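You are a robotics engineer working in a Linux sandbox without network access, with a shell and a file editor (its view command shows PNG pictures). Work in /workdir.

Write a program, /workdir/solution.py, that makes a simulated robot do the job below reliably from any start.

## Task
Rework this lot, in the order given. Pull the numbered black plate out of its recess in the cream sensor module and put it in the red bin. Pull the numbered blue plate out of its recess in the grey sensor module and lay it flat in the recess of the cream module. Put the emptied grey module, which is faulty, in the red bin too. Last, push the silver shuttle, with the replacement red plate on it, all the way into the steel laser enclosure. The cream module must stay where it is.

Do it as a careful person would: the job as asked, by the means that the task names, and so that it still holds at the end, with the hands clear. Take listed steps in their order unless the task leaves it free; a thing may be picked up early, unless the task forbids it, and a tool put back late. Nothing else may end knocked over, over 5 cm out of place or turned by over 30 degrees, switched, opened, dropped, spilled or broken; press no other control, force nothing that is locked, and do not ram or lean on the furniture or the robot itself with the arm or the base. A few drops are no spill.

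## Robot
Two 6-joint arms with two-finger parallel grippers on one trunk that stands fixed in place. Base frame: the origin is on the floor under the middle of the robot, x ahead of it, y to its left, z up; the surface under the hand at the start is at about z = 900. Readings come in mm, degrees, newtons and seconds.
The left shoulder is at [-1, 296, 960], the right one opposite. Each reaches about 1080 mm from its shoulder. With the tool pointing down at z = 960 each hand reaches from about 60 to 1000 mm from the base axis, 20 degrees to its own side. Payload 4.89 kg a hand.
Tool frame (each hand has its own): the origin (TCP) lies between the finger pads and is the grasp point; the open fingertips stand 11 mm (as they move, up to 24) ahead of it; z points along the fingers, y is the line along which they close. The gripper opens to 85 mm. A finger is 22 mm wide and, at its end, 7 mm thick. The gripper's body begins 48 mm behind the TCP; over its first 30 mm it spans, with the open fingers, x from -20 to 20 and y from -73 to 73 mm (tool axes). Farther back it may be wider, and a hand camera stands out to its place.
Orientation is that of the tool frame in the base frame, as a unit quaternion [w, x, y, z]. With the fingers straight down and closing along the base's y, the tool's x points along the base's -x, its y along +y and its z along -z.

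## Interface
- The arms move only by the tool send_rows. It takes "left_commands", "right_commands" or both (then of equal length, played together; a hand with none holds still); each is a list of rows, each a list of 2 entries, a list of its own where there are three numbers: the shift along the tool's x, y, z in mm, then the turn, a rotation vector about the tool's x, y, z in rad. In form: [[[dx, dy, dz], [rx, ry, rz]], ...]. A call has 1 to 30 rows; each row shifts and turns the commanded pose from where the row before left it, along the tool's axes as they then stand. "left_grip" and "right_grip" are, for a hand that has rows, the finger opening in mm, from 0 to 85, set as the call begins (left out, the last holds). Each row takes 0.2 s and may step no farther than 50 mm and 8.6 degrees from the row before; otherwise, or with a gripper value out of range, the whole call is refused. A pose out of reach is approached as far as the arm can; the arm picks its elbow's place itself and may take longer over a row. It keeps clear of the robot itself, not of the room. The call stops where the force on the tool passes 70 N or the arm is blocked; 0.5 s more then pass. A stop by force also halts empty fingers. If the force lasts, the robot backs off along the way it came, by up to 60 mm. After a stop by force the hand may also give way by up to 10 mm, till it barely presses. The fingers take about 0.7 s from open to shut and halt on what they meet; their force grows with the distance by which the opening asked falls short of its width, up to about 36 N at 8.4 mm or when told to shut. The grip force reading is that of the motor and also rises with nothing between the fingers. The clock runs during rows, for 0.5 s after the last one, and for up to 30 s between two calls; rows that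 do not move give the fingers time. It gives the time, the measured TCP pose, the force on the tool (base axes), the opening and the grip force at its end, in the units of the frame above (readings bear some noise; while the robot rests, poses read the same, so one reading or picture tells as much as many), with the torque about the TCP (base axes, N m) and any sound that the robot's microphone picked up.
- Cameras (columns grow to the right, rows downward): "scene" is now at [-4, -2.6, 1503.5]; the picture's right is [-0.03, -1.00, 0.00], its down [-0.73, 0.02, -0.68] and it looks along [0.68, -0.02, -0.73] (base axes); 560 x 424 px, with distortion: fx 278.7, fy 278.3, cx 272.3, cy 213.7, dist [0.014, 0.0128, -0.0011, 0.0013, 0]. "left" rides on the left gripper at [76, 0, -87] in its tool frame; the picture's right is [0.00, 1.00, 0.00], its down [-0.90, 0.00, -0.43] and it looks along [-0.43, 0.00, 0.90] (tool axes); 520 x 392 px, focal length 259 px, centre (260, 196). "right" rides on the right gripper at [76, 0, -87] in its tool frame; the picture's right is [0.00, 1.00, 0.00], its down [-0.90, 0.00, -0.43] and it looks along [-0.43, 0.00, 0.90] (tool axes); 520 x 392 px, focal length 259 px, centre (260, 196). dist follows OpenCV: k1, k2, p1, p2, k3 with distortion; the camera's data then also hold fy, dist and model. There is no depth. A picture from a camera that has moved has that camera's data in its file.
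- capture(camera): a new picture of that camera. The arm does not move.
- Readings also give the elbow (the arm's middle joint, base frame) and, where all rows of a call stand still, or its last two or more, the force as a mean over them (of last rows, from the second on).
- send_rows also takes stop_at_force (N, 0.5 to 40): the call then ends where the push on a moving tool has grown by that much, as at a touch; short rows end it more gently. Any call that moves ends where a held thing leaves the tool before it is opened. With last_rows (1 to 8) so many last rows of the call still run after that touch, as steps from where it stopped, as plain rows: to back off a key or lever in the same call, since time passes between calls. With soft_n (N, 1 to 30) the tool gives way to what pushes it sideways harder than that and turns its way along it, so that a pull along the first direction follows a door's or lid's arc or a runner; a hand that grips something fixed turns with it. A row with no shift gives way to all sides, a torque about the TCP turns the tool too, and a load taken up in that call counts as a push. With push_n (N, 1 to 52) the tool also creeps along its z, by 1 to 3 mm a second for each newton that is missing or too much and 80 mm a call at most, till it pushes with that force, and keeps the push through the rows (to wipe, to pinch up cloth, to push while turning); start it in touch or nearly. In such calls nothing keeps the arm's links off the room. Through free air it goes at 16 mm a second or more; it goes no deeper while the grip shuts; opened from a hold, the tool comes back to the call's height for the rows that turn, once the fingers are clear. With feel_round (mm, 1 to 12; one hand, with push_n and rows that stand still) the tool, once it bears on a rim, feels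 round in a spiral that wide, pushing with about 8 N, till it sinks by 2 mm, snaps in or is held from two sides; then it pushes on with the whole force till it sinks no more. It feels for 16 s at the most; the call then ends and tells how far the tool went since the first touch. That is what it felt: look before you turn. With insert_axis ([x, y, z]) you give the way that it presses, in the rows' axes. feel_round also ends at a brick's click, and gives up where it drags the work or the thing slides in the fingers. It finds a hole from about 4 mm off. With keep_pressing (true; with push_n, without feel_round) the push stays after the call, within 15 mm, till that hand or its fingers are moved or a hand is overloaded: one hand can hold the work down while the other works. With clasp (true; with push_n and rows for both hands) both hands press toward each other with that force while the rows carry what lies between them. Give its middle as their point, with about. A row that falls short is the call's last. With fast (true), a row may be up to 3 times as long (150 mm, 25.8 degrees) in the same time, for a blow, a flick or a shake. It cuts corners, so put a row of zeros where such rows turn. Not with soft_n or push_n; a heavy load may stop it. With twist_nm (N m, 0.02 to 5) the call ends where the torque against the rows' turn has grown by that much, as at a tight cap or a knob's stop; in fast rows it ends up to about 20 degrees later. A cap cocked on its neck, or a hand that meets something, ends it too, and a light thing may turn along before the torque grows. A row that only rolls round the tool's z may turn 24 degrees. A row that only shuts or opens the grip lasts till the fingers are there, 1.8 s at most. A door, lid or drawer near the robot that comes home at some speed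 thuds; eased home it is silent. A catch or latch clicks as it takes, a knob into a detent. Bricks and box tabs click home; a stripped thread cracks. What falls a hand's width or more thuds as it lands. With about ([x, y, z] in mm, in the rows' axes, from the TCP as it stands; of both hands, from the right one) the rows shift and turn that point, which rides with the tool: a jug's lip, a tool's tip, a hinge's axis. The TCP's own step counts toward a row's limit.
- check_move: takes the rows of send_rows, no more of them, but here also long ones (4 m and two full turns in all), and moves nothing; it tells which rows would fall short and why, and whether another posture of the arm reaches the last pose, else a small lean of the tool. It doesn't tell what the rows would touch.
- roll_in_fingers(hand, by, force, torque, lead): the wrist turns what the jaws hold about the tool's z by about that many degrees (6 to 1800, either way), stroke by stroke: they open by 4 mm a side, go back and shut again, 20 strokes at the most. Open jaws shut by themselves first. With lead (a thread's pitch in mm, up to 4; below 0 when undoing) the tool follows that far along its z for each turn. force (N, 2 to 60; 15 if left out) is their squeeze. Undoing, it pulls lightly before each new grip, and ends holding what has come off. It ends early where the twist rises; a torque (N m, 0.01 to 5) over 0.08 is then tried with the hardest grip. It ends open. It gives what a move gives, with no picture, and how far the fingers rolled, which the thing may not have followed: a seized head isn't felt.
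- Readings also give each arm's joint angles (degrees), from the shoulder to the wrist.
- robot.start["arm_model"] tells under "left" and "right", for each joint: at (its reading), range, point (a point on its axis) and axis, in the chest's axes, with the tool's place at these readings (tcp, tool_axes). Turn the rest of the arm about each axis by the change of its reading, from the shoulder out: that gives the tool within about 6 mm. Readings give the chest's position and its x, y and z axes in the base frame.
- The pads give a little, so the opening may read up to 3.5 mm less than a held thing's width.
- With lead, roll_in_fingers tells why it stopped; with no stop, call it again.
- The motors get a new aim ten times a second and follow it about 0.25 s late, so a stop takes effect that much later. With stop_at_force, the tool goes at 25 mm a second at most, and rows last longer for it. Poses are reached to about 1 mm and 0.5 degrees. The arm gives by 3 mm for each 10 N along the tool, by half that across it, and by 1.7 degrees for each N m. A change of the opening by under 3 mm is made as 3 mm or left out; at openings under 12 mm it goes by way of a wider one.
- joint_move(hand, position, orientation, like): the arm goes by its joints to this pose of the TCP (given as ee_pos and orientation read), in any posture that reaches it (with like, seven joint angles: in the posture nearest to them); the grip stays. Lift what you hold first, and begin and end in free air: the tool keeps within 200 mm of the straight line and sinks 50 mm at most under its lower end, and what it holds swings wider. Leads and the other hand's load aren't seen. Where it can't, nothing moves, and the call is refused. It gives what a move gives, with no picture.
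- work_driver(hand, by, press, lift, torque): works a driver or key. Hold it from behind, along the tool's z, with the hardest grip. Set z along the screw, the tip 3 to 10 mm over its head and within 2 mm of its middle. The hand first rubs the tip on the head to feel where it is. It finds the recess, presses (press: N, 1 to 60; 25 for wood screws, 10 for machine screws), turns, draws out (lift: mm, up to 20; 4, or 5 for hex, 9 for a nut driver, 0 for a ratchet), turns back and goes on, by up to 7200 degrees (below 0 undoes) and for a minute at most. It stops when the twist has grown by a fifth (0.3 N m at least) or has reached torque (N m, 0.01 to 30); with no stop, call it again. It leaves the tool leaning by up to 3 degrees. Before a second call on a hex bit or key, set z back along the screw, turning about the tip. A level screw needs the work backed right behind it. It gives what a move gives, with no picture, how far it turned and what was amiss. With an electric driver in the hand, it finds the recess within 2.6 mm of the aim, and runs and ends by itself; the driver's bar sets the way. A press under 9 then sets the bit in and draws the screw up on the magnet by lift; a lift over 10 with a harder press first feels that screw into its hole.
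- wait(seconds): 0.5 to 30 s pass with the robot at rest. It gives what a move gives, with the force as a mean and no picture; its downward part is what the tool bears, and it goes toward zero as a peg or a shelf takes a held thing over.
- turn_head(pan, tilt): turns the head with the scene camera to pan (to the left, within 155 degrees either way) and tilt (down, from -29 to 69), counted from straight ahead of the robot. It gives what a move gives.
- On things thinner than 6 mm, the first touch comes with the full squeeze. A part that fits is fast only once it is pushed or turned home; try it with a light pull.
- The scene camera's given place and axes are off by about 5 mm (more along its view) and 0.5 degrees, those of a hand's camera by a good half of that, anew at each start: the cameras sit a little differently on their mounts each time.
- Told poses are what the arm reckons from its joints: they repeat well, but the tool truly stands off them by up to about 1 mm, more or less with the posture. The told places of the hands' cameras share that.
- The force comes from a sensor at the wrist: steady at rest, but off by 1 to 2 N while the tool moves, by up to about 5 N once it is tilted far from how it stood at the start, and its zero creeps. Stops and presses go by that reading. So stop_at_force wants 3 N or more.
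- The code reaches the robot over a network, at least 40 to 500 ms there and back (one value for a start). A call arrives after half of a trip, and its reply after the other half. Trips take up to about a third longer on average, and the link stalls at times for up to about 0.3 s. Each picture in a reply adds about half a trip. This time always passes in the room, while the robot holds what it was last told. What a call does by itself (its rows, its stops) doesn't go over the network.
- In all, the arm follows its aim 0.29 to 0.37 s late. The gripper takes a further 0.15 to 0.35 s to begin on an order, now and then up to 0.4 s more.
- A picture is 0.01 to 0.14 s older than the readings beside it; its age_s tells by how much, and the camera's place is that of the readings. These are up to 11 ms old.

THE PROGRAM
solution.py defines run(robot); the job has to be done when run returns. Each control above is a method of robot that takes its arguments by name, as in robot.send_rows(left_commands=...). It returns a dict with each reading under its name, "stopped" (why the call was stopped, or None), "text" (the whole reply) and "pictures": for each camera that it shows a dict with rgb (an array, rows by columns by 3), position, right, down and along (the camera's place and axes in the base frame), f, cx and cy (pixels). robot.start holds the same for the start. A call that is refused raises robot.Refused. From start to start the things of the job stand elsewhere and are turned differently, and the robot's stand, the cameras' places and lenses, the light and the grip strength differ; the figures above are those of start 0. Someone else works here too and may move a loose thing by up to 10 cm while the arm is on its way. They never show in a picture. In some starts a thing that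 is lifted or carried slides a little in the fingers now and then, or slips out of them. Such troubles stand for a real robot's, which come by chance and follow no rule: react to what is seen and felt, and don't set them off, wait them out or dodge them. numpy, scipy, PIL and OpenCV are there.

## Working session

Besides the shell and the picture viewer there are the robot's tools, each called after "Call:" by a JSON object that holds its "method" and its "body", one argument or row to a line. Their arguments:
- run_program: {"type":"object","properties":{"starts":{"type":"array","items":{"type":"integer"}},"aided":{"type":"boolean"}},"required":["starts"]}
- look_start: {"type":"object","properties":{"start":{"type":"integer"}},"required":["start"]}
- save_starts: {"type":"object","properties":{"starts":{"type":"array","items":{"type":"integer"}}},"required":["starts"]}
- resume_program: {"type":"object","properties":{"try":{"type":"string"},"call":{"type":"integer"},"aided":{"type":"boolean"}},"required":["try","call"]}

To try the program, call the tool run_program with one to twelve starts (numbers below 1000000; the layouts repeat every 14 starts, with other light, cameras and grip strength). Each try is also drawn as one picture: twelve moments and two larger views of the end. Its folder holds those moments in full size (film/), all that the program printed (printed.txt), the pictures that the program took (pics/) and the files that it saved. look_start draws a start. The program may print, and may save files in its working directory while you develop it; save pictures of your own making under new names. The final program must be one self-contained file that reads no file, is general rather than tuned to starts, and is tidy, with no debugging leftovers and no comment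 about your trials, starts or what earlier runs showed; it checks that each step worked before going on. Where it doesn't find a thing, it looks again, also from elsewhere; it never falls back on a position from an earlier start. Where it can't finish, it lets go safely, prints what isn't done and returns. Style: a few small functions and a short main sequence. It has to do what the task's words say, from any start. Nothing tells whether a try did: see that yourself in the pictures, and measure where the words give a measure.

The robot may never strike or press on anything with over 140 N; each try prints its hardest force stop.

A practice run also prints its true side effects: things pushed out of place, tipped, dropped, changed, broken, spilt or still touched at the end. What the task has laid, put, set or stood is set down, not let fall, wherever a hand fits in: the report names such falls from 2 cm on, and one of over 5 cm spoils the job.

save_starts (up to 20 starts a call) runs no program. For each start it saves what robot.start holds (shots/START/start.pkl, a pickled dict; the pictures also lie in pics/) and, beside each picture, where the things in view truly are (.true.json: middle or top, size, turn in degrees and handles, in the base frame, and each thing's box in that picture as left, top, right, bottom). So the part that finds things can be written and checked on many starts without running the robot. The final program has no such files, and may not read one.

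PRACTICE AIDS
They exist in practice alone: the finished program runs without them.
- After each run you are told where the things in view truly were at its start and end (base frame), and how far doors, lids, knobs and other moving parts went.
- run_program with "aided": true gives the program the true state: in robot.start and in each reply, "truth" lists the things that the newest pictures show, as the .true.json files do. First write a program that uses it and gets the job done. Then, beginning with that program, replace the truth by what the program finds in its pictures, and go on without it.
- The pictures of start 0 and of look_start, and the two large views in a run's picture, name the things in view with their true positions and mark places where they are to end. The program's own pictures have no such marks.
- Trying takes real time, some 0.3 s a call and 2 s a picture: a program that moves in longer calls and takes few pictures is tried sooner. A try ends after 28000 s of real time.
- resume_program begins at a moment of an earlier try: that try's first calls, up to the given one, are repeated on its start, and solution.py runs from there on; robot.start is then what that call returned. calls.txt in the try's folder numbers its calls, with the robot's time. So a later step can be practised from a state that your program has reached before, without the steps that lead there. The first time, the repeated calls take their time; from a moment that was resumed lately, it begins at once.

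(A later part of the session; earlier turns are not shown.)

```bash
cd /workdir && cat dev/main.py | sed -n 1,470p
```

```text
"""Rework a lot of sensor modules with the left arm, guided by its hand camera and by touch.

Lengths are in mm and angles in degrees. The pose of a thing is [x, y, z, yaw, pitch, roll] of the middle
of its top in the base frame; its own x runs along its length.
"""
import itertools

import cv2
import numpy as np
from scipy.spatial.transform import Rotation as Rot

UP = np.array([0.0, 0.0, 1.0])
STILL = [[0, 0, 0], [0, 0, 0]]
TRAVEL = 145      # height of the TCP over the table for looking, and for passing over the bin
LOW = 52          # height of a load's underside for carrying it over everything else
OVERHANG = 7.5    # how far a plate is slid off the middle of its module to get a finger beside it
HAND_ROOM = 82    # free width that the rocking hand needs beside the middle of a module
BIN_LEEWAY = 40   # how far the bin may be slid out of the hand's way, in all
HANDLE = 179      # from the shuttle's handle to the middle of the red plate
STROKE = 150      # the shuttle's way into the enclosure
TRIES = 30
ROLLS = {'cream module': 8, 'grey module': 11}    # rocking angle; the nest leaves less room for it
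FOOTPRINTS = {'bin': (101, 71), 'grey module': (72, 28),           # half length and half width
              'cream module': (157, 47), 'red plate': (200, 45)}    # with the nest and its sensors; with the shuttle
LOOKOUTS = ((470, 110, 0), (560, 40, -90), (520, 240, 0), (600, 160, 45))    # x, y and yaw of the hand


class Unfinished(Exception):
    """A step cannot be completed."""


class Slipped(Exception):
    """The held thing has left the fingers."""


# ---------------------------------------------------------------- geometry

def heading(yaw):
    return np.array([np.cos(np.radians(yaw)), np.sin(np.radians(yaw)), 0.0])


def wrap(angle, period=180):
    return (angle + period / 2) % period - period / 2


def turn_of(pose):
    return Rot.from_euler('ZYX', pose[..., 3:], degrees=True)


def point_of(pose, along=0.0, across=0.0):
    return pose[:3] + along * heading(pose[3]) + across * heading(pose[3] + 90)


def local(pose, points):
    """Points as (along, across, up) from a level thing."""
    return (points - pose[:3]) @ np.array([heading(pose[3]), heading(pose[3] + 90), UP]).T


def apart(one, other):
    return np.linalg.norm(one[:2] - other[:2])


def tilt_of(pose):
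    return np.hypot(pose[4], pose[5])


def ramp(value, low, high):
    return np.clip((value - low) / (high - low), 0, 1)


# ---------------------------------------------------------------- what the things look like
# A model is a list of (picture layer, wanted or not, points on the thing). A look holds a rough model, to search with
# at some levels over the table, and fine ones with their least scores, to measure with from a spread of poses.

def outline(length, width, offsets, z=0.0, keep=lambda x, y: True, spacing=6.0):
    """Points along the sides of a rectangle, moved outward by each of the offsets."""
    points = []
    for d, side in itertools.product(offsets, (-0.5, 0.5)):
        points += [(x, side * (width + 2 * d), z) for x in np.linspace(4 - length / 2, length / 2 - 4, round(length / spacing))
                   if keep(x, side * width)]
        points += [(side * (length + 2 * d), y, z) for y in np.linspace(4 - width / 2, width / 2 - 4, round(width / spacing))
                   if keep(side * length, y)]
    return np.array(points)


def edge(layer, length, width, depths, **options):
    """A rectangle that has the layer inside and not outside."""
    return [(layer, True, outline(length, width, [-d for d in depths], **options)),
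            (layer, False, outline(length, width, depths, **options))]


def patch(length, width, x=0.0, y=0.0, z=0.0):
    return np.array([(x + a * length, y + b * width, z) for a in np.linspace(-.5, .5, 6) for b in np.linspace(-.5, .5, 3)])


def plate_look(colour, backs, bleed):
    """A numbered plate: white text and a thin white border line on a colour that bleeds at its edges; its back is plain."""
    beside_line = outline(98.4, 39.6, [-2, 2, 4])
    face = [('line', True, outline(98.4, 39.6, [0], spacing=1.5)), ('light', False, beside_line), (colour, True, beside_line)]
    return {'rough': edge(colour, 112, 52, [4], spacing=12) + [('text', True, patch(30, 22, x)) for x in (-20, 20)]
            + [(colour, False, patch(4, 40, x)) for x in (-62, 62)],
            'fine': [(face, 0.35)] + [(edge(back, 110 + 2 * bleed, 50 + 2 * bleed, [.7, 2, 4]), 0.7) for back in backs],
            'levels': (25, 4, 42), 'spread': [3, 3, 3, 2, 3, 3]}


def module_look(in_nest):
    """A module: two pale end pads, with or without the nest's blue blocks beside it."""
    nest = [('blue', in_nest, np.vstack([patch(50, 0, y=y, z=-12) for y in (-40, 40)]))]
    pads = edge('light', 142, 54, [.6, 1.5, 3], keep=lambda x, y: abs(x) > 58 and abs(y) > 9, spacing=2.5)
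    return {'rough': [('pale', True, patch(6, 40, x)) for x in (-64, 64)] + nest
            + [('pale', False, outline(142, 54, [d], spacing=12)) for d in (4, 9)],
            'fine': [(pads + nest, 0.45 if in_nest else 0.5)],
            'levels': (24.5,) if in_nest else (26.5,), 'spread': [3, 3, 0 if in_nest else 2.5, 1.5, 0, 0]}


def bin_look():
    """The bin from above: its rim, which is lower at the front, between two posts."""
    pieces = [edge('red', 198, 139, [.7, 2, 5], keep=lambda x, y: x > -99),
              edge('red', 198, 139, [.7, 2, 5], keep=lambda x, y: x == -99 and abs(y) > 61, spacing=1),
              edge('red', 194, 125, [.7, 2, 5], z=-37, keep=lambda x, y: x == -97)]
    return {'rough': [('red', True, patch(150, 100))] + edge('red', 198, 139, [9], spacing=16),
            'fine': [([('red', inside, np.vstack([piece[not inside][2] for piece in pieces])) for inside in (True, False)], 0.35)],
            'levels': (90,), 'spread': [4, 4, 0, 2, 0, 0]}


def bin_foot(end, side):
    """The two edges where the bin stands on the green mat at one corner, from outside."""
    halves = (lambda x, y: x == 95.5 * end and y * side > 5, lambda x, y: y == 66 * side and x * end > 35)
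    return [(layer, not inside, points) for keep in halves for layer, inside, points in edge('green', 191, 132, [3, 5], z=-90, keep=keep)]


LOOKS = {
    'black plate': plate_look('black', ['black'], -0.6),
    'blue plate': plate_look('blue', ['azure', 'blue'], 0.3),
    'cream module': module_look(True),
    'grey module': module_look(False),
    'nest': {'rough': [('blue', True, patch(70, 8, y=y)) for y in (-39, 39)] + [('blue', False, patch(130, 40))]
             + [('blue', True, patch(12, 34, x)) for x in (-84, 84)], 'levels': (14,)},
    'red plate': {'rough': edge('red', 110, 50, [6], spacing=12) + edge('red', 110, 50, [12], spacing=12),
                  'fine': [(edge('red', 110, 50, [1, 3]), 0.5)], 'levels': (57,), 'spread': [3, 3, 0, 2, 0, 0]},
    'bin': bin_look(),
}


def layers_of(rgb):
    """Maps from 0 to 1 of colours and local contrast, little affected by exposure; azure is the plate's blue, not the nest's."""
    r, g, b = cv2.split(cv2.GaussianBlur(rgb.astype(np.float32), (0, 0), .7) + 12)
    grey = np.minimum(np.minimum(r, g), b)
    white = float(np.percentile(grey, 98))
    low, high = cv2.erode(grey, np.ones((25, 25))), cv2.dilate(grey, np.ones((25, 25)))
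    red = ramp((r - g - 1.5 * np.maximum(g - b, 0)) / r, .15, .4)
    blue = ramp((b - np.maximum(r, .9 * g)) / b, .2, .35)
    green = ramp((g - r) / g, .12, .25)
    neutral = 1 - np.maximum(np.maximum(red, blue), green)
    pale = neutral * ramp(grey / white, .4, .55)
    strokes, line = (cv2.morphologyEx(grey, cv2.MORPH_TOPHAT, np.ones((size, size))) for size in (11, 5))
    return {'red': red, 'green': green, 'blue': blue, 'black': neutral - pale, 'pale': pale,
            'azure': blue * ramp((g - r) / np.maximum(b - r, 1), .21, .26),
            'light': (grey - low) / np.maximum(high - low, 40), 'line': ramp(line / (high - low + 20), 0, .3),
            'text': .45 + .55 * ramp(cv2.GaussianBlur(strokes, (0, 0), 3) / white, .03, .15)}


class View:
    """One picture, in which models are matched."""

    def __init__(self, picture, camera_shift, table):
        lens = np.array([[picture['f'], 0, picture['cx']], [0, picture['f'], picture['cy']], [0, 0, 1]])
        self.matrix = lens @ np.array([picture['right'], picture['down'], picture['along']])
        self.origin, self.table = np.array(picture['position'], float) + camera_shift, table
        self.size = picture['rgb'].shape[1::-1]
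        self.layers = layers_of(picture['rgb'])
        self.random = np.random.default_rng(0)

    def rate(self, model, poses):
        """How well the model fits at each of the poses, from 0 to 1."""
        turns = (self.matrix @ turn_of(poses).as_matrix()).astype(np.float32)
        shifts = ((poses[:, :3] - self.origin) @ self.matrix.T).astype(np.float32)
        score = 1
        for layer, wanted, points in model:
            u, v, w = np.moveaxis(turns @ points.T.astype(np.float32) + shifts[:, :, None], 1, 0)
            w = np.maximum(w, 1)
            share = cv2.remap(self.layers[layer], u / w, v / w, cv2.INTER_LINEAR).mean(1)
            score = score * (share if wanted else 1 - share)
        return score

    def refine(self, model, pose, spread, rounds=22, first=3000):
        """Evolutionary search near a pose, with no corner under the table; gives (score, pose)."""
        cloud = pose + self.random.normal(size=(first, 6)) * spread * self.random.uniform(.1, 1.3, (first, 1))
        limit = np.multiply(spread, [7, 7, 4, 12, 20, 20])
        for _ in range(rounds):
            cloud = np.clip(cloud, pose - limit, pose + limit)
            cloud[:, 2] = np.maximum(cloud[:, 2], self.table + np.abs(np.sin(np.radians(cloud[:, 4:]))) @ [53, 23])
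            best = cloud[np.argsort(-self.rate(model, cloud))[:40]]
            parents = best[(40 * self.random.random(300) ** 1.5).astype(int)]
            cloud = np.vstack([best, parents + self.random.normal(size=(300, 40)) @ (best - best.mean(0)) * .19])
        pose = best[:10].mean(0)
        return self.rate(model, pose[None])[0], pose

    def scan(self, model, centre, reach):
        """The three likeliest (score, pose) of a level thing within reach of a centre, the best first."""
        steps, yaws = np.arange(-reach, reach + 1, 7.0), np.arange(0, 180, 12)
        poses = np.array([(centre[0] + x, centre[1] + y, centre[2], 0, 0, 0) for x in steps for y in steps])
        seen = (poses[:, :3] - self.origin) @ self.matrix.T
        poses = poses[np.all((seen[:, :2] > 0) & (seen[:, :2] < seen[:, 2:] * self.size), 1)]
        if not len(poses):
            return []
        scores = np.array([self.rate(model, poses + [0, 0, 0, yaw, 0, 0]) for yaw in yaws])
        poses[:, 3], scores, found = yaws[scores.argmax(0)], scores.max(0), []
        for _ in range(3):
            best = poses[scores.argmax()]
            found.append(self.refine(model, best, [4, 4, 0, 6, 0, 0], rounds=4, first=400))
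            scores[np.linalg.norm(poses[:, :2] - best[:2], axis=1) < 40] = -1
        return sorted(found, key=lambda item: -item[0])

    def fit(self, name, guesses, margin=0.0, spread=None):
        """The exact pose of a thing that is near one of the guesses, or None; a close call goes to the first."""
        spread, guesses = spread or LOOKS[name]['spread'], np.array(guesses)
        if not spread[2]:
            guesses[:, 2] = self.table + LOOKS[name]['levels'][0]
        if name == 'bin':
            guesses = np.vstack([guesses, guesses + [0, 0, 0, 180, 0, 0]])
        for model, least in LOOKS[name]['fine']:
            fits = [self.refine(model, guess, spread) for guess in guesses]
            score, pose = max(fits, key=lambda item: item[0] + 0.04 * (item is fits[0]))
            if score > least:
                return pose if score > least + margin else None
        return None


# ---------------------------------------------------------------- the arm

def downward(yaw, roll=0.0, lean=0.0):
    """Fingers down and closing across the heading; a roll lowers the finger on its left, a lean points both forward."""
    return Rot.from_euler('ZYX', [yaw, -lean, -roll], degrees=True) * Rot.from_quat([0, 1, 0, 0])


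def tip_reach(gap):
    """How far the fingertips stand ahead of the TCP at an opening."""
    return np.sqrt(57.15 ** 2 - (gap / 2 - 5.2) ** 2) - 32.2


def rows_between(start, turn, end, rotation, step):
    """The rows of a straight move from one pose to another."""
    shift, twist = np.subtract(end, start), (turn.inv() * rotation).as_rotvec()
    count = int(np.ceil(max(1, np.linalg.norm(shift) / step, np.degrees(np.linalg.norm(twist)) / 8)))
    return [[(turn * Rot.from_rotvec(twist * i / count)).inv().apply(shift / count).tolist(), (twist / count).tolist()]
            for i in range(count)]


class Arm:
    """Straight moves of one hand to poses in the base frame."""

    def __init__(self, robot, side):
        self.robot, self.side = robot, side
        self.loaded, self.depth, self.lean = False, 0.0, 0.0
        self.read(robot.start)
        self.aim = self.position, self.rotation

    def read(self, reply):
        w, x, y, z = reply[self.side + '_orientation']
        self.position, self.rotation = np.array(reply[self.side + '_ee_pos'], float), Rot.from_quat([x, y, z, w])
        self.gap = reply[self.side + '_finger_gap']

    def move(self, position, rotation=None, grip=None, step=40.0, rest=0, pressing=False, via=None, pause=0, **options):
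        """Gives True if the move ran to its end. A pressing hand goes on from its aim, not from where it stands."""
        start, turn = self.aim if pressing else (self.position, self.rotation)
        position, rotation = np.array(position, float), self.aim[1] if rotation is None else rotation
        rows = rows_between(start, turn, position if via is None else via, rotation, step)
        if via is not None:
            rows += [STILL] * pause + rows_between(via, rotation, position, rotation, step)
        rows += [STILL] * rest
        if grip is not None:
            options[self.side + '_grip'] = float(grip)
        for i in range(0, len(rows), 30):
            reply = self.robot.send_rows(**{self.side + '_commands': rows[i:i + 30]}, **options)
            self.read(reply)
            self.aim = (self.position, self.rotation) if reply['stopped'] else (position, rotation)
            if self.loaded and self.gap < 47.5:
                self.loaded = False
                raise Slipped
            if reply['stopped']:
                return False
        return True

    def grip(self, gap):
        self.move(self.aim[0], grip=gap, rest=3, pressing=True)

    def take_hold(self, width, depth, lean=0.0):
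        """Shuts the fingers on a thing whose top is that far ahead of the TCP; unless they find its width, they let go."""
        self.grip(0)
        self.loaded, self.depth, self.lean = abs(self.gap - width) < 2, depth, lean
        if not self.loaded:
            self.grip(max(self.gap, width) + 6)
        return self.loaded

    def upright(self, yaw):
        """The turn of the hand at a heading that keeps its load level."""
        return downward(yaw, lean=self.lean * self.loaded)

    def let_go(self):
        self.loaded = False
        self.grip(self.gap + 6)

    def touch(self, depth):
        """Goes down gently; gives True if something was met within the depth."""
        return not self.move(self.aim[0] - depth * UP, step=2, pressing=True, stop_at_force=3)

    def tip_height(self):
        """The height of the higher fingertip."""
        return max((self.position + self.rotation.apply([0, y * self.gap, tip_reach(self.gap)]))[2] for y in (-.5, .5))

    def yaw(self):
        x, y, _ = self.rotation.apply([-1, 0, 0])
        return np.degrees(np.arctan2(y, x))

    def easy_yaw(self, yaw):
        """Of the two turns of the hand that suit a thing, the nearer one that the wrist makes with ease."""
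        return min((y for y in wrap(yaw) + np.array([-180, 0, 180]) if -125 <= y <= 75), key=lambda y: abs(y - self.yaw()))


# ---------------------------------------------------------------- finding things

class Station:
    """The working arm, the newest picture, and where the things were last seen."""

    def __init__(self, robot):
        self.robot, self.arm = robot, Arm(robot, 'left')
        self.table, self.camera_shift = 900.0, np.zeros(3)
        self.places, self.view, self.bin_leeway = {}, None, BIN_LEEWAY

    def snap(self, camera='left'):
        shift = self.arm.rotation.apply(self.camera_shift) if camera == 'left' else 0.0
        self.view = View(self.robot.capture(camera=camera)['pictures'][camera], shift, self.table)
        return self.view

    def rise(self):
        if self.arm.position[2] < self.table + TRAVEL - 5:
            self.arm.move([*self.arm.position[:2], self.table + TRAVEL], step=20)

    def hover(self, place, yaw, higher=0.0):
        """Takes the hand over a place, clear of the things on the bench; an empty hand opens."""
        arm = self.arm
        self.rise()
        if abs(yaw - arm.yaw()) > 170:
            arm.move(arm.position, arm.upright((yaw + arm.yaw()) / 2))
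        arm.move([place[0], place[1], self.table + TRAVEL + higher], arm.upright(yaw), grip=None if arm.loaded else 85, rest=1)

    def guesses(self, name, centre, reach, least=0.0):
        """Likely poses of a thing in the newest picture, the best first."""
        found = [item for level in LOOKS[name]['levels']
                 for item in self.view.scan(LOOKS[name]['rough'], [*centre[:2], self.table + level], reach)]
        return [pose for score, pose in sorted(found, key=lambda item: -item[0]) if score > least][:3]

    def survey(self, least):
        """Finds things roughly, anywhere on the bench, going from lookout to lookout till each has its least score."""
        missing = list(least)
        for (x, y, yaw), camera in itertools.product(LOOKOUTS, ('left', 'scene')):
            if camera == 'left':
                self.hover((x, y), yaw, higher=185)
            self.snap(camera)
            for name in list(missing):
                for pose in self.guesses(name, (600, 50), 450, least[name])[:1]:
                    self.places[name] = pose
                    missing.remove(name)
            if not missing:
                return
        raise Unfinished('not found: ' + ', '.join(missing))

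    def look_down(self, name, guess, yaw):
        """The pose of a thing, or None, from over where it is thought to be; the camera is kept inside a module's ends."""
        self.hover(guess[:3] + (-8 if name == 'bin' else 18) * heading(yaw), yaw)
        pose = self.snap().fit(name, [guess], margin=0.22)
        return self.view.fit(name, [guess] + self.guesses(name, guess, 120)) if pose is None else pose

    def find(self, name, turn=0):
        """Follows a thing from where it was last seen till it lies right under the hand; gives its pose."""
        arm, last, guess = self.arm, self.places[name], self.places[name]
        for other_side in (0, 90, 45, 135):
            for _ in range(4):
                pose = self.look_down(name, guess, arm.easy_yaw(guess[3] + turn))
                if pose is None:
                    break
                if apart(pose, guess) < 12 and abs(wrap(pose[3] - guess[3])) < 12:
                    self.places[name] = pose
                    return pose
                last = guess = pose
            self.hover(last, arm.easy_yaw(last[3] + other_side), higher=170)
            self.snap()
            guess = (self.guesses(name, last, 170, 0.1) + [last])[0]
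        raise Unfinished(f'the {name} was not found')

    def module_under(self, plate):
        """Name and pose of the module that a plate lies on in the newest picture, turned the way of the hand."""
        for name in ('cream module', 'grey module'):
            module = self.view.fit(name, [plate * [1, 1, 1, 1, 0, 0]] + self.guesses(name, plate, 35)[:1], spread=[3, 3, 0, 1.5, 0, 0])
            if module is not None and abs(plate[2] - module[2]) < 8 and abs(wrap(plate[3] - module[3])) < 20:
                module[3] = self.arm.easy_yaw(module[3])
                self.places[name] = module
                return name, module
        return None, None

    def in_hand(self, name):
        """The pose of the held thing in the newest picture; unseen, it is taken to sit in the middle of the grip."""
        arm = self.arm
        guess = np.array([*arm.position + arm.rotation.apply([0, 0, arm.depth]), arm.yaw(), 0, 0])
        pose = self.view.fit(name, [guess, guess], spread=[3, 3, 2, 1.5, 2, 1])
        return guess if pose is None else pose


def calibrate(station):
    """Learns how the hand camera sits and how high the table is, from two opposite views of the black plate and a touch."""
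    arm = station.arm
    first, rotation = station.find('black plate'), arm.rotation
    second = station.look_down('black plate', first, arm.yaw() - np.copysign(180, arm.yaw()))
    if second is None or apart(first, second) > 20:
        raise Unfinished('the black plate was not seen from its other end')
    middle = (first[:3] + second[:3]) / 2
    arm.grip(20)
    arm.move(middle + (tip_reach(20) + 10) * UP, step=25, rest=1)
    if not arm.touch(22):
        raise Unfinished('the black plate was not felt where it was seen')
    middle[2] = arm.tip_height()
    station.camera_shift = rotation.inv().apply(middle - first[:3])
    station.table = middle[2] - 24.5
    station.places['black plate'][:3] = middle


# ---------------------------------------------------------------- picking up

def bin_rim(station):
    bin_ = station.places['bin']
    return bin_[:3] + turn_of(bin_).apply(outline(198, 139, [0], spacing=3))


def bin_beside(station, module):
    """How far across from the middle of a module the bin's rim is, at the place of the hand; signed."""
    rim = local(module, bin_rim(station))
    beside = rim[np.abs(rim[:, 0]) < 20, 1]
    return min(beside, key=abs, default=np.copysign(999, rim[:, 1].mean()))


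def slide_bin(station, module, wanted):
    """Slides the bin aside by its wall, within its leeway, if it is nearer to a module than wanted; gives True if it did."""
    arm, bin_, beside = station.arm, station.places['bin'], bin_beside(station, module)
    way = min(wanted + 4 - abs(beside), station.bin_leeway)
    if way <= 4:
        return False
    wall = min((point_of(bin_, across=y) for y in (-68, 68)), key=lambda point: apart(point, station.places['grey module']))
    arm.move([*wall[:2], arm.position[2]], downward(arm.easy_yaw(bin_[3])), grip=26, rest=4)
    station.bin_leeway -= way
    if arm.move(wall + 2 * UP, step=5, stop_at_force=5):
        arm.grip(0)
        arm.move(arm.aim[0] + np.copysign(way, beside) * heading(module[3] + 90), step=4, rest=1, pressing=True, stop_at_force=15)
        arm.grip(20)
    station.find('bin')
    return True


def make_room(station, module):
    """Looks at the bin anew if it shows close to the module under the hand, and slides it aside if the hand would brush it."""
    bench = np.array([[*point_of(module, 0, across)[:2], station.table, module[3], 0, 0] for across in range(-160, 161, 10)])
    if station.view.rate([('red', True, patch(50, 6))], bench).max() > 0.15:
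        station.find('bin')
        slide_bin(station, module, HAND_ROOM)
        station.hover(module, module[3])


def fingers_at(module, side, along, across, z, roll, gap):
    """The TCP pose with the fingertips' middle over a point of a module and the higher tip at z."""
    rotation = downward(module[3], side * roll)
```

```bash
cd /workdir && cat dev/main.py | sed -n 470,950p
```

```text
    rotation = downward(module[3], side * roll)
    tips = point_of(module, along, side * across)
    tips[2] = z - gap / 2 * abs(np.sin(np.radians(roll)))
    return tips - rotation.apply([0, 0, tip_reach(gap)]), rotation


def slide_plate(station, name, module, side, goal):
    """Drags a plate with one fingertip till it lies flat in the middle of its recess, or `goal` to one side of that."""
    arm = station.arm
    arm.grip(56)
    arm.move(*fingers_at(module, side, 0, 12, module[2] + 15, 6, 56), step=25, rest=1)
    for _ in range(4):
        guesses = [[*xy[:2], module[2] + 1, module[3], 0, 0] for xy in (station.places[name], point_of(module, 0, side * goal))]
        plate = station.snap().fit(name, guesses, spread=[3, 3, 1, 2, .6, .6])
        if plate is None:
            return False
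        station.places[name] = plate
        along, across, _ = local(module, plate[:3]) * [1, side, 1]
        raised_end = -110 * turn_of(plate).apply(UP) @ heading(module[3])
        if raised_end * np.sign(along) > 1.8 and abs(along) > 0.4:
            along = np.sign(along) * max(abs(along), 2.5)
        if abs(along) < 1.5 and abs(across - goal) < 1.5:
            return True
        start = 12 + max(across, 0)
        arm.move(*fingers_at(module, side, along, start, plate[2] + 5, 6, 56), step=10, rest=1)
        if not arm.touch(12):
            return False
        pressed = arm.tip_height() - 1
        arm.move(*fingers_at(module, side, along, start, pressed, 6, 56), pressing=True)
        arm.move(*fingers_at(module, side, 0, start + goal - across, pressed, 6, 56), step=3, rest=1, pressing=True)
        arm.move(arm.aim[0] + 8 * UP, pressing=True, rest=1)
    return False


def rock_out(arm, module, lid, side, roll):
    """Takes a plate that overhangs its module: each finger in turn dips past the lid's edge, for a deep grip."""
    def go(across, z, lean, gap=50, **options):
        arm.move(*fingers_at(module, side, 0, across, z, lean, gap), **options)

    go(6, lid + 6, roll, gap=56, rest=1)
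    if not arm.touch(11) or arm.tip_height() > lid + 2.2:
        return False
    lid = arm.tip_height()
    arm.grip(46)
    go(6, lid - .7, 0, pressing=True)
    go(-6, lid - .5, 0, step=5, pressing=True)
    go(-6, lid - 1.5, -roll, rest=3, pressing=True)
    if arm.take_hold(50, 13):
        go(0, lid + 20, 0, step=10)
    return arm.loaded


def downhill(station, plate):
    """The heading in which a plate slopes down if it leans on something, or None."""
    x, y, _ = turn_of(plate).apply(UP)
    return np.degrees(np.arctan2(y, x)) if tilt_of(plate) > 8 and plate[2] > station.table + 6 else None


def pinch_up(station, name, pitch=0.0):
    """Takes a loose plate by its edges, as deep as the fingertips get, but never down beside a module under it."""
    arm, plate, lean = station.arm, station.places[name], -10
    yaw = arm.easy_yaw(plate[3])
    rotation = downward(yaw, lean=lean - pitch * np.cos(np.radians(yaw - plate[3])))
    lids = [station.places[base][2] - 3 for base in ROLLS if np.all(np.abs(local(station.places[base], plate[:3])) < [70, 12, 20])]
    above = plate[:3] + 14 * UP - rotation.apply([0, 0, tip_reach(58)])
    arm.move([*above[:2], arm.position[2]], rotation, grip=58, rest=3)
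    if not arm.move(above, step=5, stop_at_force=5):
        return False
    arm.touch(arm.tip_height() - max(lids, default=plate[2] - 18) - 3)
    droop = 55 * abs(np.sin(np.radians(plate[4] - pitch)))
    if arm.tip_height() < plate[2] + 4 and arm.take_hold(50, np.clip(arm.position[2] - plate[2], 8, 20) + droop, lean):
        arm.move(arm.position + 6 * UP, step=1)
        arm.move(arm.position + 25 * UP, arm.upright(yaw), step=5, rest=1)
    return arm.loaded


def room(station, others, middle, yaw, length, width):
    """The gap between a rectangle on the bench and the nearest of the other things."""
    points = middle + Rot.from_euler('Z', yaw, degrees=True).apply(outline(length, width, [0], spacing=8))
    return min((np.abs(local(station.places[other], points)[:, :2]) - FOOTPRINTS[other]).max(1).min() for other in others)


def within_bench(station, name, point):
    """How far inside the part of the bench that is known to be there a point is."""
    known = np.array([station.places[other][:2] for other in (name, *FOOTPRINTS)] + [station.places['cream module'][:2] + [0, 60]])
    return min(*point[:2] - known.min(0), *known.max(0) - point[:2]) + 25


def poke(station, point, yaw, shift, hook=False):
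    """Sets the shut fingertips down on a point for a stroke; gives True if they touch.

    The hand leans away from the bin where that is near; elsewhere it can lean into the stroke, so that a corner hooks an edge.
    """
    arm = station.arm
    gaps = (np.linspace(point, point + shift, 8)[:, None] - bin_rim(station)).reshape(-1, 3) * [1, 1, 0]
    gap = min(gaps, key=np.linalg.norm)
    distance = np.linalg.norm(gap)
    lean = ramp(distance, 70, 25) * gap / distance
    if hook:
        lean += (1.3 * ramp(distance, 30, 75) - lean @ heading(yaw)) * heading(yaw)
    rotation = Rot.from_rotvec(np.radians(25) * np.cross(UP, lean)) * downward(arm.easy_yaw(yaw))
    above = point + 14 * UP - 4 * lean - rotation.apply([0, 0, tip_reach(0)])
    arm.move([*above[:2], arm.position[2]], rotation, grip=0, rest=4)
    return arm.move(above, step=5, stop_at_force=5) and arm.touch(26)


def push_flat(station, name, toward, from_behind):
    """Moves a leaning plate downhill, off its prop, with the fingertips behind its top edge or on its face; True if it did."""
    arm, plate, way = station.arm, station.places[name], heading(toward)
    if within_bench(station, name, plate[:3] + 45 * way) < 0:
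        return False
    reach = max(d for d in range(16, 57, 8) if d == 16 or room(station, ['bin'], plate[:3] + d * way, plate[3], 110, 50) > -6)
    uphill = turn_of(plate).inv().apply(-way) * [1, 1, 0]
    top = plate[:3] + turn_of(plate).apply(uphill / np.abs(uphill / [55, 25, 1]).max())
    from_behind = from_behind and room(station, ['bin'], top - 19 * way, toward, 28, 20) > 0
    spot, shift = (top - 19 * way, (reach + 8) * way) if from_behind else (top + 19 * way, reach * way)
    pressing = {'push_n': 4} if poke(station, spot, toward, shift, hook=from_behind) else {}
    arm.move(arm.position + shift, step=1.5, stop_at_force=15, **pressing)
    return True


def ways_out(station, name, wanted):
    """Pushes (start, hand heading, shift) that get the hand more of the wanted room round a thing, the best first."""
    middle, yaw, others = station.places[name][:3], station.places[name][3], set(FOOTPRINTS) - {name}
    size = (110, 50) if 'plate' in name else (142, 54)

    def merit(place):
        return min(room(station, others, place, yaw, 28, size[1] + 30), room(station, ['bin'], place, yaw, 46, 138), wanted)

    tightest, pushes = min(room(station, others, middle, yaw, *size), 2) - 6, []
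    for turn, aside in [*itertools.product((0, 180), (0, -9, 9)), *itertools.product((90, 270), (0, -42, 42))]:
        best = merit(middle) + 2, None
        for slant in (0, -7, 7, -14, 14):
            way = heading(yaw + turn + slant)
            start = middle + aside * heading(yaw + turn + 90) - (size[turn % 180 // 90] / 2 + 16) / np.cos(np.radians(slant)) * way
            for reach in range(0, 250 if abs(aside) < 10 else 30, 10):
                end = middle + reach * way
                if room(station, others, start + reach * way, yaw + turn, 28, 20) < 0 \
                        or room(station, others, end, yaw, *size) < tightest or within_bench(station, name, end) < 0:
                    break
                value = merit(end) - (reach + 3 * abs(slant) + 6 * abs(aside)) / 200
                if value > best[0]:
                    best = value, (start, yaw + turn, (reach + 8) * way)
        pushes.append(best)
    return [push for _, push in sorted(pushes, key=lambda item: -item[0]) if push]


def push_clear(station, name, retries):
    """Pushes a thing out from between others, farther and from another side at each retry; gives True if it did."""
    arm, pushes = station.arm, ways_out(station, name, 5 + 8 * retries)
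    if not pushes:
        return False
    start, toward, shift = pushes[retries % len(pushes)]
    if poke(station, np.array([*start[:2], station.table]), toward, shift):
        start = arm.position
        arm.move(arm.aim[0] + 0.7 * UP, pressing=True)
        arm.move(arm.aim[0] + shift, step=5, pressing=True, stop_at_force=12)
        station.places[name][:2] += (arm.position - start)[:2]
    return True


def away_from_bin(station, module):
    return -np.sign(bin_beside(station, module))


def take_loose_plate(station, name, failures):
    """Picks up a plate that has fallen, after pushing it off a prop and out from between things; gives True if it is held."""
    plate = station.places[name]
    toward = downhill(station, plate)
    wedged = all(room(station, [other], plate[:3], plate[3], 110, 50) < 20 for other in ('bin', 'cream module'))
    if wedged and slide_bin(station, np.append(plate[:3], station.places['cream module'][3]), HAND_ROOM):
        return False
    if toward is None:
        pushed = failures % 2 == 0 and plate[2] < station.table + 20 and push_clear(station, name, failures // 2)
    elif failures % 4 == 0 and abs(plate[5]) < 10 and room(station, ['bin'], plate[:3] + 20 * heading(toward), plate[3], 80, 138) > 0:
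        return pinch_up(station, name, np.clip(plate[4], -25, 25))
    else:
        pushed = failures % 4 < 2 and push_flat(station, name, toward, failures % 4 == 0 or abs(plate[5]) < 10) \
            or failures % 4 < 3 and push_clear(station, name, failures // 4)
    return not pushed and pinch_up(station, name)


def take_plate(station, name, failures):
    """Picks up the plate under the hand, or gets it ready for that, in another way after each failure; gives True if it is held."""
    plate = station.places[name]
    base, module = station.module_under(plate)
    if module is None:
        return take_loose_plate(station, name, failures)
    make_room(station, module)
    if abs(wrap(plate[3] - module[3])) > 4 or failures % 3 == 2:
        return pinch_up(station, name)
    side = away_from_bin(station, module)
    ready = side * local(module, plate[:3])[1] > OVERHANG / 2 or failures
    return slide_plate(station, name, module, side, OVERHANG) and ready \
        and rock_out(station.arm, module, station.places[name][2] - 3, side, ROLLS[base])


def take_module(station, name, failures):
    """Picks up the module under the hand; gives True if it is held."""
    arm, module = station.arm, station.places[name]
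    if failures % 2 == 0 and push_clear(station, name, failures // 2):
        return False
    arm.grip(68)
    arm.move(module[:3] + (tip_reach(68) + 12) * UP, downward(arm.easy_yaw(module[3])), step=25, rest=1)
    again = station.snap().fit(name, [module])
    if again is None or apart(again, module) > 4:
        return False
    return arm.move(module[:3] + (tip_reach(54) - 16) * UP, step=5, stop_at_force=6) and arm.take_hold(54, 6)


# ---------------------------------------------------------------- putting down

def passes_low(station, way):
    """Tells whether a low carry through poses (x, y, z, yaw) is clear of bin and shuttle, or no tighter than at its ends."""
    gaps = [min(room(station, ['bin', 'red plate'], pose[:3], pose[3], *size) for size in ((146, 62), (80, 120))) for pose in way]
    return min(gaps) >= max(min(0, gaps[0], gaps[-1]), -20)


def hanging(arm, name):
    """How far the held thing or the fingertips reach under the TCP."""
    return max(tip_reach(arm.gap), arm.depth + (3 if 'plate' in name else 27))


def carry(station, name, place, yaw):
    """Takes the held thing over a place, if it can round the bin rather than over it, so that it has not far to fall."""
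    arm = station.arm
    z = station.table + LOW + hanging(arm, name)
    start, end = np.array([*arm.position[:2], z, arm.yaw()]), np.array([*place[:2], z, yaw])
    for detour in range(0, 91, 15):
        middle = np.array([*(start + end)[:3] / 2, yaw])
        middle[:2] += detour * (middle - station.places['bin'][:4])[:2] / apart(middle, station.places['bin'])
        if passes_low(station, [*np.linspace(start, middle, 8), *np.linspace(middle, end, 8)]) and abs(yaw - start[3]) < 170:
            arm.move(start[:3], step=15)
            arm.move(end[:3], arm.upright(yaw), step=30, via=middle[:3])
            return
    station.hover(place, yaw)


def beside_bin(station, name):
    """Carries the held thing to the nearest side of the bin; gives the bin's pose if its corner shows there as expected."""
    arm, bin_, stops = station.arm, station.places['bin'], []
    for turn, out, back in ((0, 177, 14), (90, 148, 43), (180, 177, 14), (270, 148, 43)):
        yaw = arm.easy_yaw(bin_[3] + turn + 90)
        place = bin_[:3] + out * heading(bin_[3] + turn) - back * heading(yaw)
        crowded = room(station, set(FOOTPRINTS) - {name}, place, yaw, 110, 50) < 0
        stops.append((apart(place, arm.position) + abs(yaw - arm.yaw()) / 2 + 100 * crowded, yaw, place))
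    _, yaw, place = min(stops, key=lambda stop: stop[0])
    carry(station, name, place, yaw)
    score, _ = station.snap().refine(bin_foot(*np.sign(local(bin_, place))[:2]), bin_, [.5, .5, 0, .1, 0, 0], rounds=3, first=300)
    return bin_ if score > 0.6 else None


def put_in_bin(station, name):
    """Sets the held thing down in the middle of the bin: a plate crosswise, a module lengthwise."""
    arm, turn = station.arm, 90 if 'plate' in name else 0
    bin_ = beside_bin(station, name)
    for _ in range(3):
        bin_ = station.find('bin', turn) if bin_ is None else bin_
        along = local(np.array([*arm.position, arm.yaw()]), station.in_hand(name)[:3])[0]
        yaw, floor = arm.easy_yaw(bin_[3] + turn), station.table + hanging(arm, name)
        x, y, _ = bin_[:3] - along * heading(yaw)
        if arm.position[2] < floor + 105:
            arm.move([*arm.position[:2], floor + 112], arm.upright(yaw), step=20)
        if arm.move([x, y, floor + 32], arm.upright(yaw), via=[x, y, arm.position[2]], pause=1) \
                and arm.move([x, y, floor + 18], step=5, stop_at_force=5) and arm.touch(30):
            station.places[name] = np.array([x, y, arm.position[2] - arm.depth, yaw, 0, 0])
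            arm.let_go()
            return
        bin_ = None
    raise Unfinished(f'the {name} meets something on its way into the bin')


def lay_in_recess(station, name):
    """Lays the held plate into the recess of the cream module."""
    arm, cream = station.arm, station.places['cream module']
    carry(station, name, cream, arm.easy_yaw(cream[3]))
    arm.move(cream[:3] + (tip_reach(50) + 14) * UP, step=15, rest=1)
    station.snap()
    plate = station.in_hand(name)
    arm.move(arm.position + (cream[:3] - plate[:3]) * [1, 1, 0] - 6 * UP, arm.upright(arm.yaw() + wrap(cream[3] - plate[3])), rest=1)
    arm.touch(18)
    station.places[name] = cream.copy()
    arm.let_go()


def lies_in_bin(station, name):
    return np.all(np.abs(local(station.places['bin'], station.places[name][:3]) + 60 * UP) < [80, 55, 45])


def lies_in_recess(station, name):
    """Tells whether the plate lies flat in the cream module; one that is a little off is slid into place."""
    base, module = station.module_under(station.places[name])
    if base != 'cream module' or abs(wrap(station.places[name][3] - module[3])) > 4:
        return False
    seated = slide_plate(station, name, module, away_from_bin(station, module), 0)
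    if seated and abs(wrap(station.places[name][3] - module[3])) < 3:
        return True
    station.find(name)
    return False


# ---------------------------------------------------------------- the steps

def transfer(station, name, take, put, is_there):
    """Takes a thing and puts it down, again from wherever it falls, till it is seen where it belongs."""
    arm, before, failures = station.arm, None, 0
    for attempt in range(TRIES + 1):
        station.find('bin')
        pose = station.find(name).copy()
        if is_there(station, name):
            return
        failures = failures + 1 if attempt and apart(pose, before) < 5 else 0
        before = pose
        try:
            if attempt < TRIES and take(station, name, failures):
                put(station, name)
        except Slipped:
            station.places[name] = np.array([*arm.position[:2], pose[2], arm.yaw(), 0, 0])
    raise Unfinished(f'the {name} could not be put in its place')


def prepare(station):
    Arm(station.robot, 'right').move([230, -320, 1280], downward(0))
    station.survey({'nest': 0.09, 'blue plate': 0.55, 'bin': 0.45, 'red plate': 0.7})
    station.places['black plate'] = station.places['nest'] + [0, 0, 10, 0, 0, 0]
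    station.places['cream module'] = station.places['black plate'].copy()
    station.places['grey module'] = station.places['blue plate'].copy()
    calibrate(station)


def bin_black_plate(station):
    transfer(station, 'black plate', take_plate, put_in_bin, lies_in_bin)


def move_blue_plate(station):
    transfer(station, 'blue plate', take_plate, lay_in_recess, lies_in_recess)
    face, _ = LOOKS['blue plate']['fine'][0]
    if station.view.rate(face, station.places['blue plate'][None])[0] < 0.32:
        print('The blue plate seems to lie in the recess with its number down.')


def bin_grey_module(station):
    transfer(station, 'grey module', take_module, put_in_bin, lies_in_bin)


def see_shuttle(station, guess):
    """The pose of the red plate, turned toward the enclosure, from over the bench in front of it."""
    guess[3] += 180 * (local(guess, station.places['nest'][:3])[0] > 0)
    for back, higher in ((HANDLE, 20), (HANDLE + 30, 70), (HANDLE + 60, 20)):
        station.hover(point_of(station.places['red plate'], -back), wrap(guess[3], 360), higher)
        plate = station.snap().fit('red plate', [guess] + station.guesses('red plate', guess, 60)[:1])
        if plate is not None:
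            plate[3] = guess[3] + wrap(plate[3] - guess[3])
            return plate
    raise Unfinished('the shuttle was not found')


def push_shuttle(station):
    """Pushes the shuttle by its handle till it stands at its stop; the shut fingers lean forward, for reach."""
    arm = station.arm
    plate = station.places['red plate'] = see_shuttle(station, station.places['red plate'])
    start, way = point_of(plate, -HANDLE - 55), heading(plate[3])
    start[2] = station.table + 90
    arm.move(start + 60 * UP, downward(plate[3], lean=25), grip=0, rest=3)
    if not arm.move(start, step=5, stop_at_force=6):
        raise Unfinished("the way to the shuttle's handle is blocked")
    for _ in range(10):
        if not arm.move(arm.aim[0] + 21 * way, step=4, pressing=True, stop_at_force=12):
            break
    pushed = (arm.position - start) @ way - 22
    arm.move(arm.position - 30 * way, step=10)
    arm.move(arm.position + 90 * UP, grip=85, step=25, rest=2)
    home = np.array([*point_of(plate, STROKE), *plate[3:]])
    if abs(pushed - STROKE) > 12 or station.snap().rate([('red', True, patch(30, 30, -30))], home[None])[0] < 0.6:
        raise Unfinished('the shuttle did not go all the way in')


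def withdraw(station):
    """Sets down what is still held, and takes the hand clear."""
    arm = station.arm
    try:
        if arm.loaded:
            arm.move([*arm.position[:2], station.table + 15], step=3, stop_at_force=4)
            arm.let_go()
    except Slipped:
        print('What the hand held has slipped out.')
    station.hover((450, 100), -45, higher=150)


def run(robot):
    station = Station(robot)
    steps = [(prepare, 'finding the things'), (bin_black_plate, 'black plate into the bin'),
             (move_blue_plate, 'blue plate into the cream module'), (bin_grey_module, 'grey module into the bin'),
             (push_shuttle, 'shuttle into the enclosure')]
    try:
        while steps:
            steps[0][0](station)
            del steps[0]
    except (Unfinished, robot.Refused) as trouble:
        print(f'Stopped: {trouble}. Not done: ' + '; '.join(title for _, title in steps) + '.')
    withdraw(station)
```

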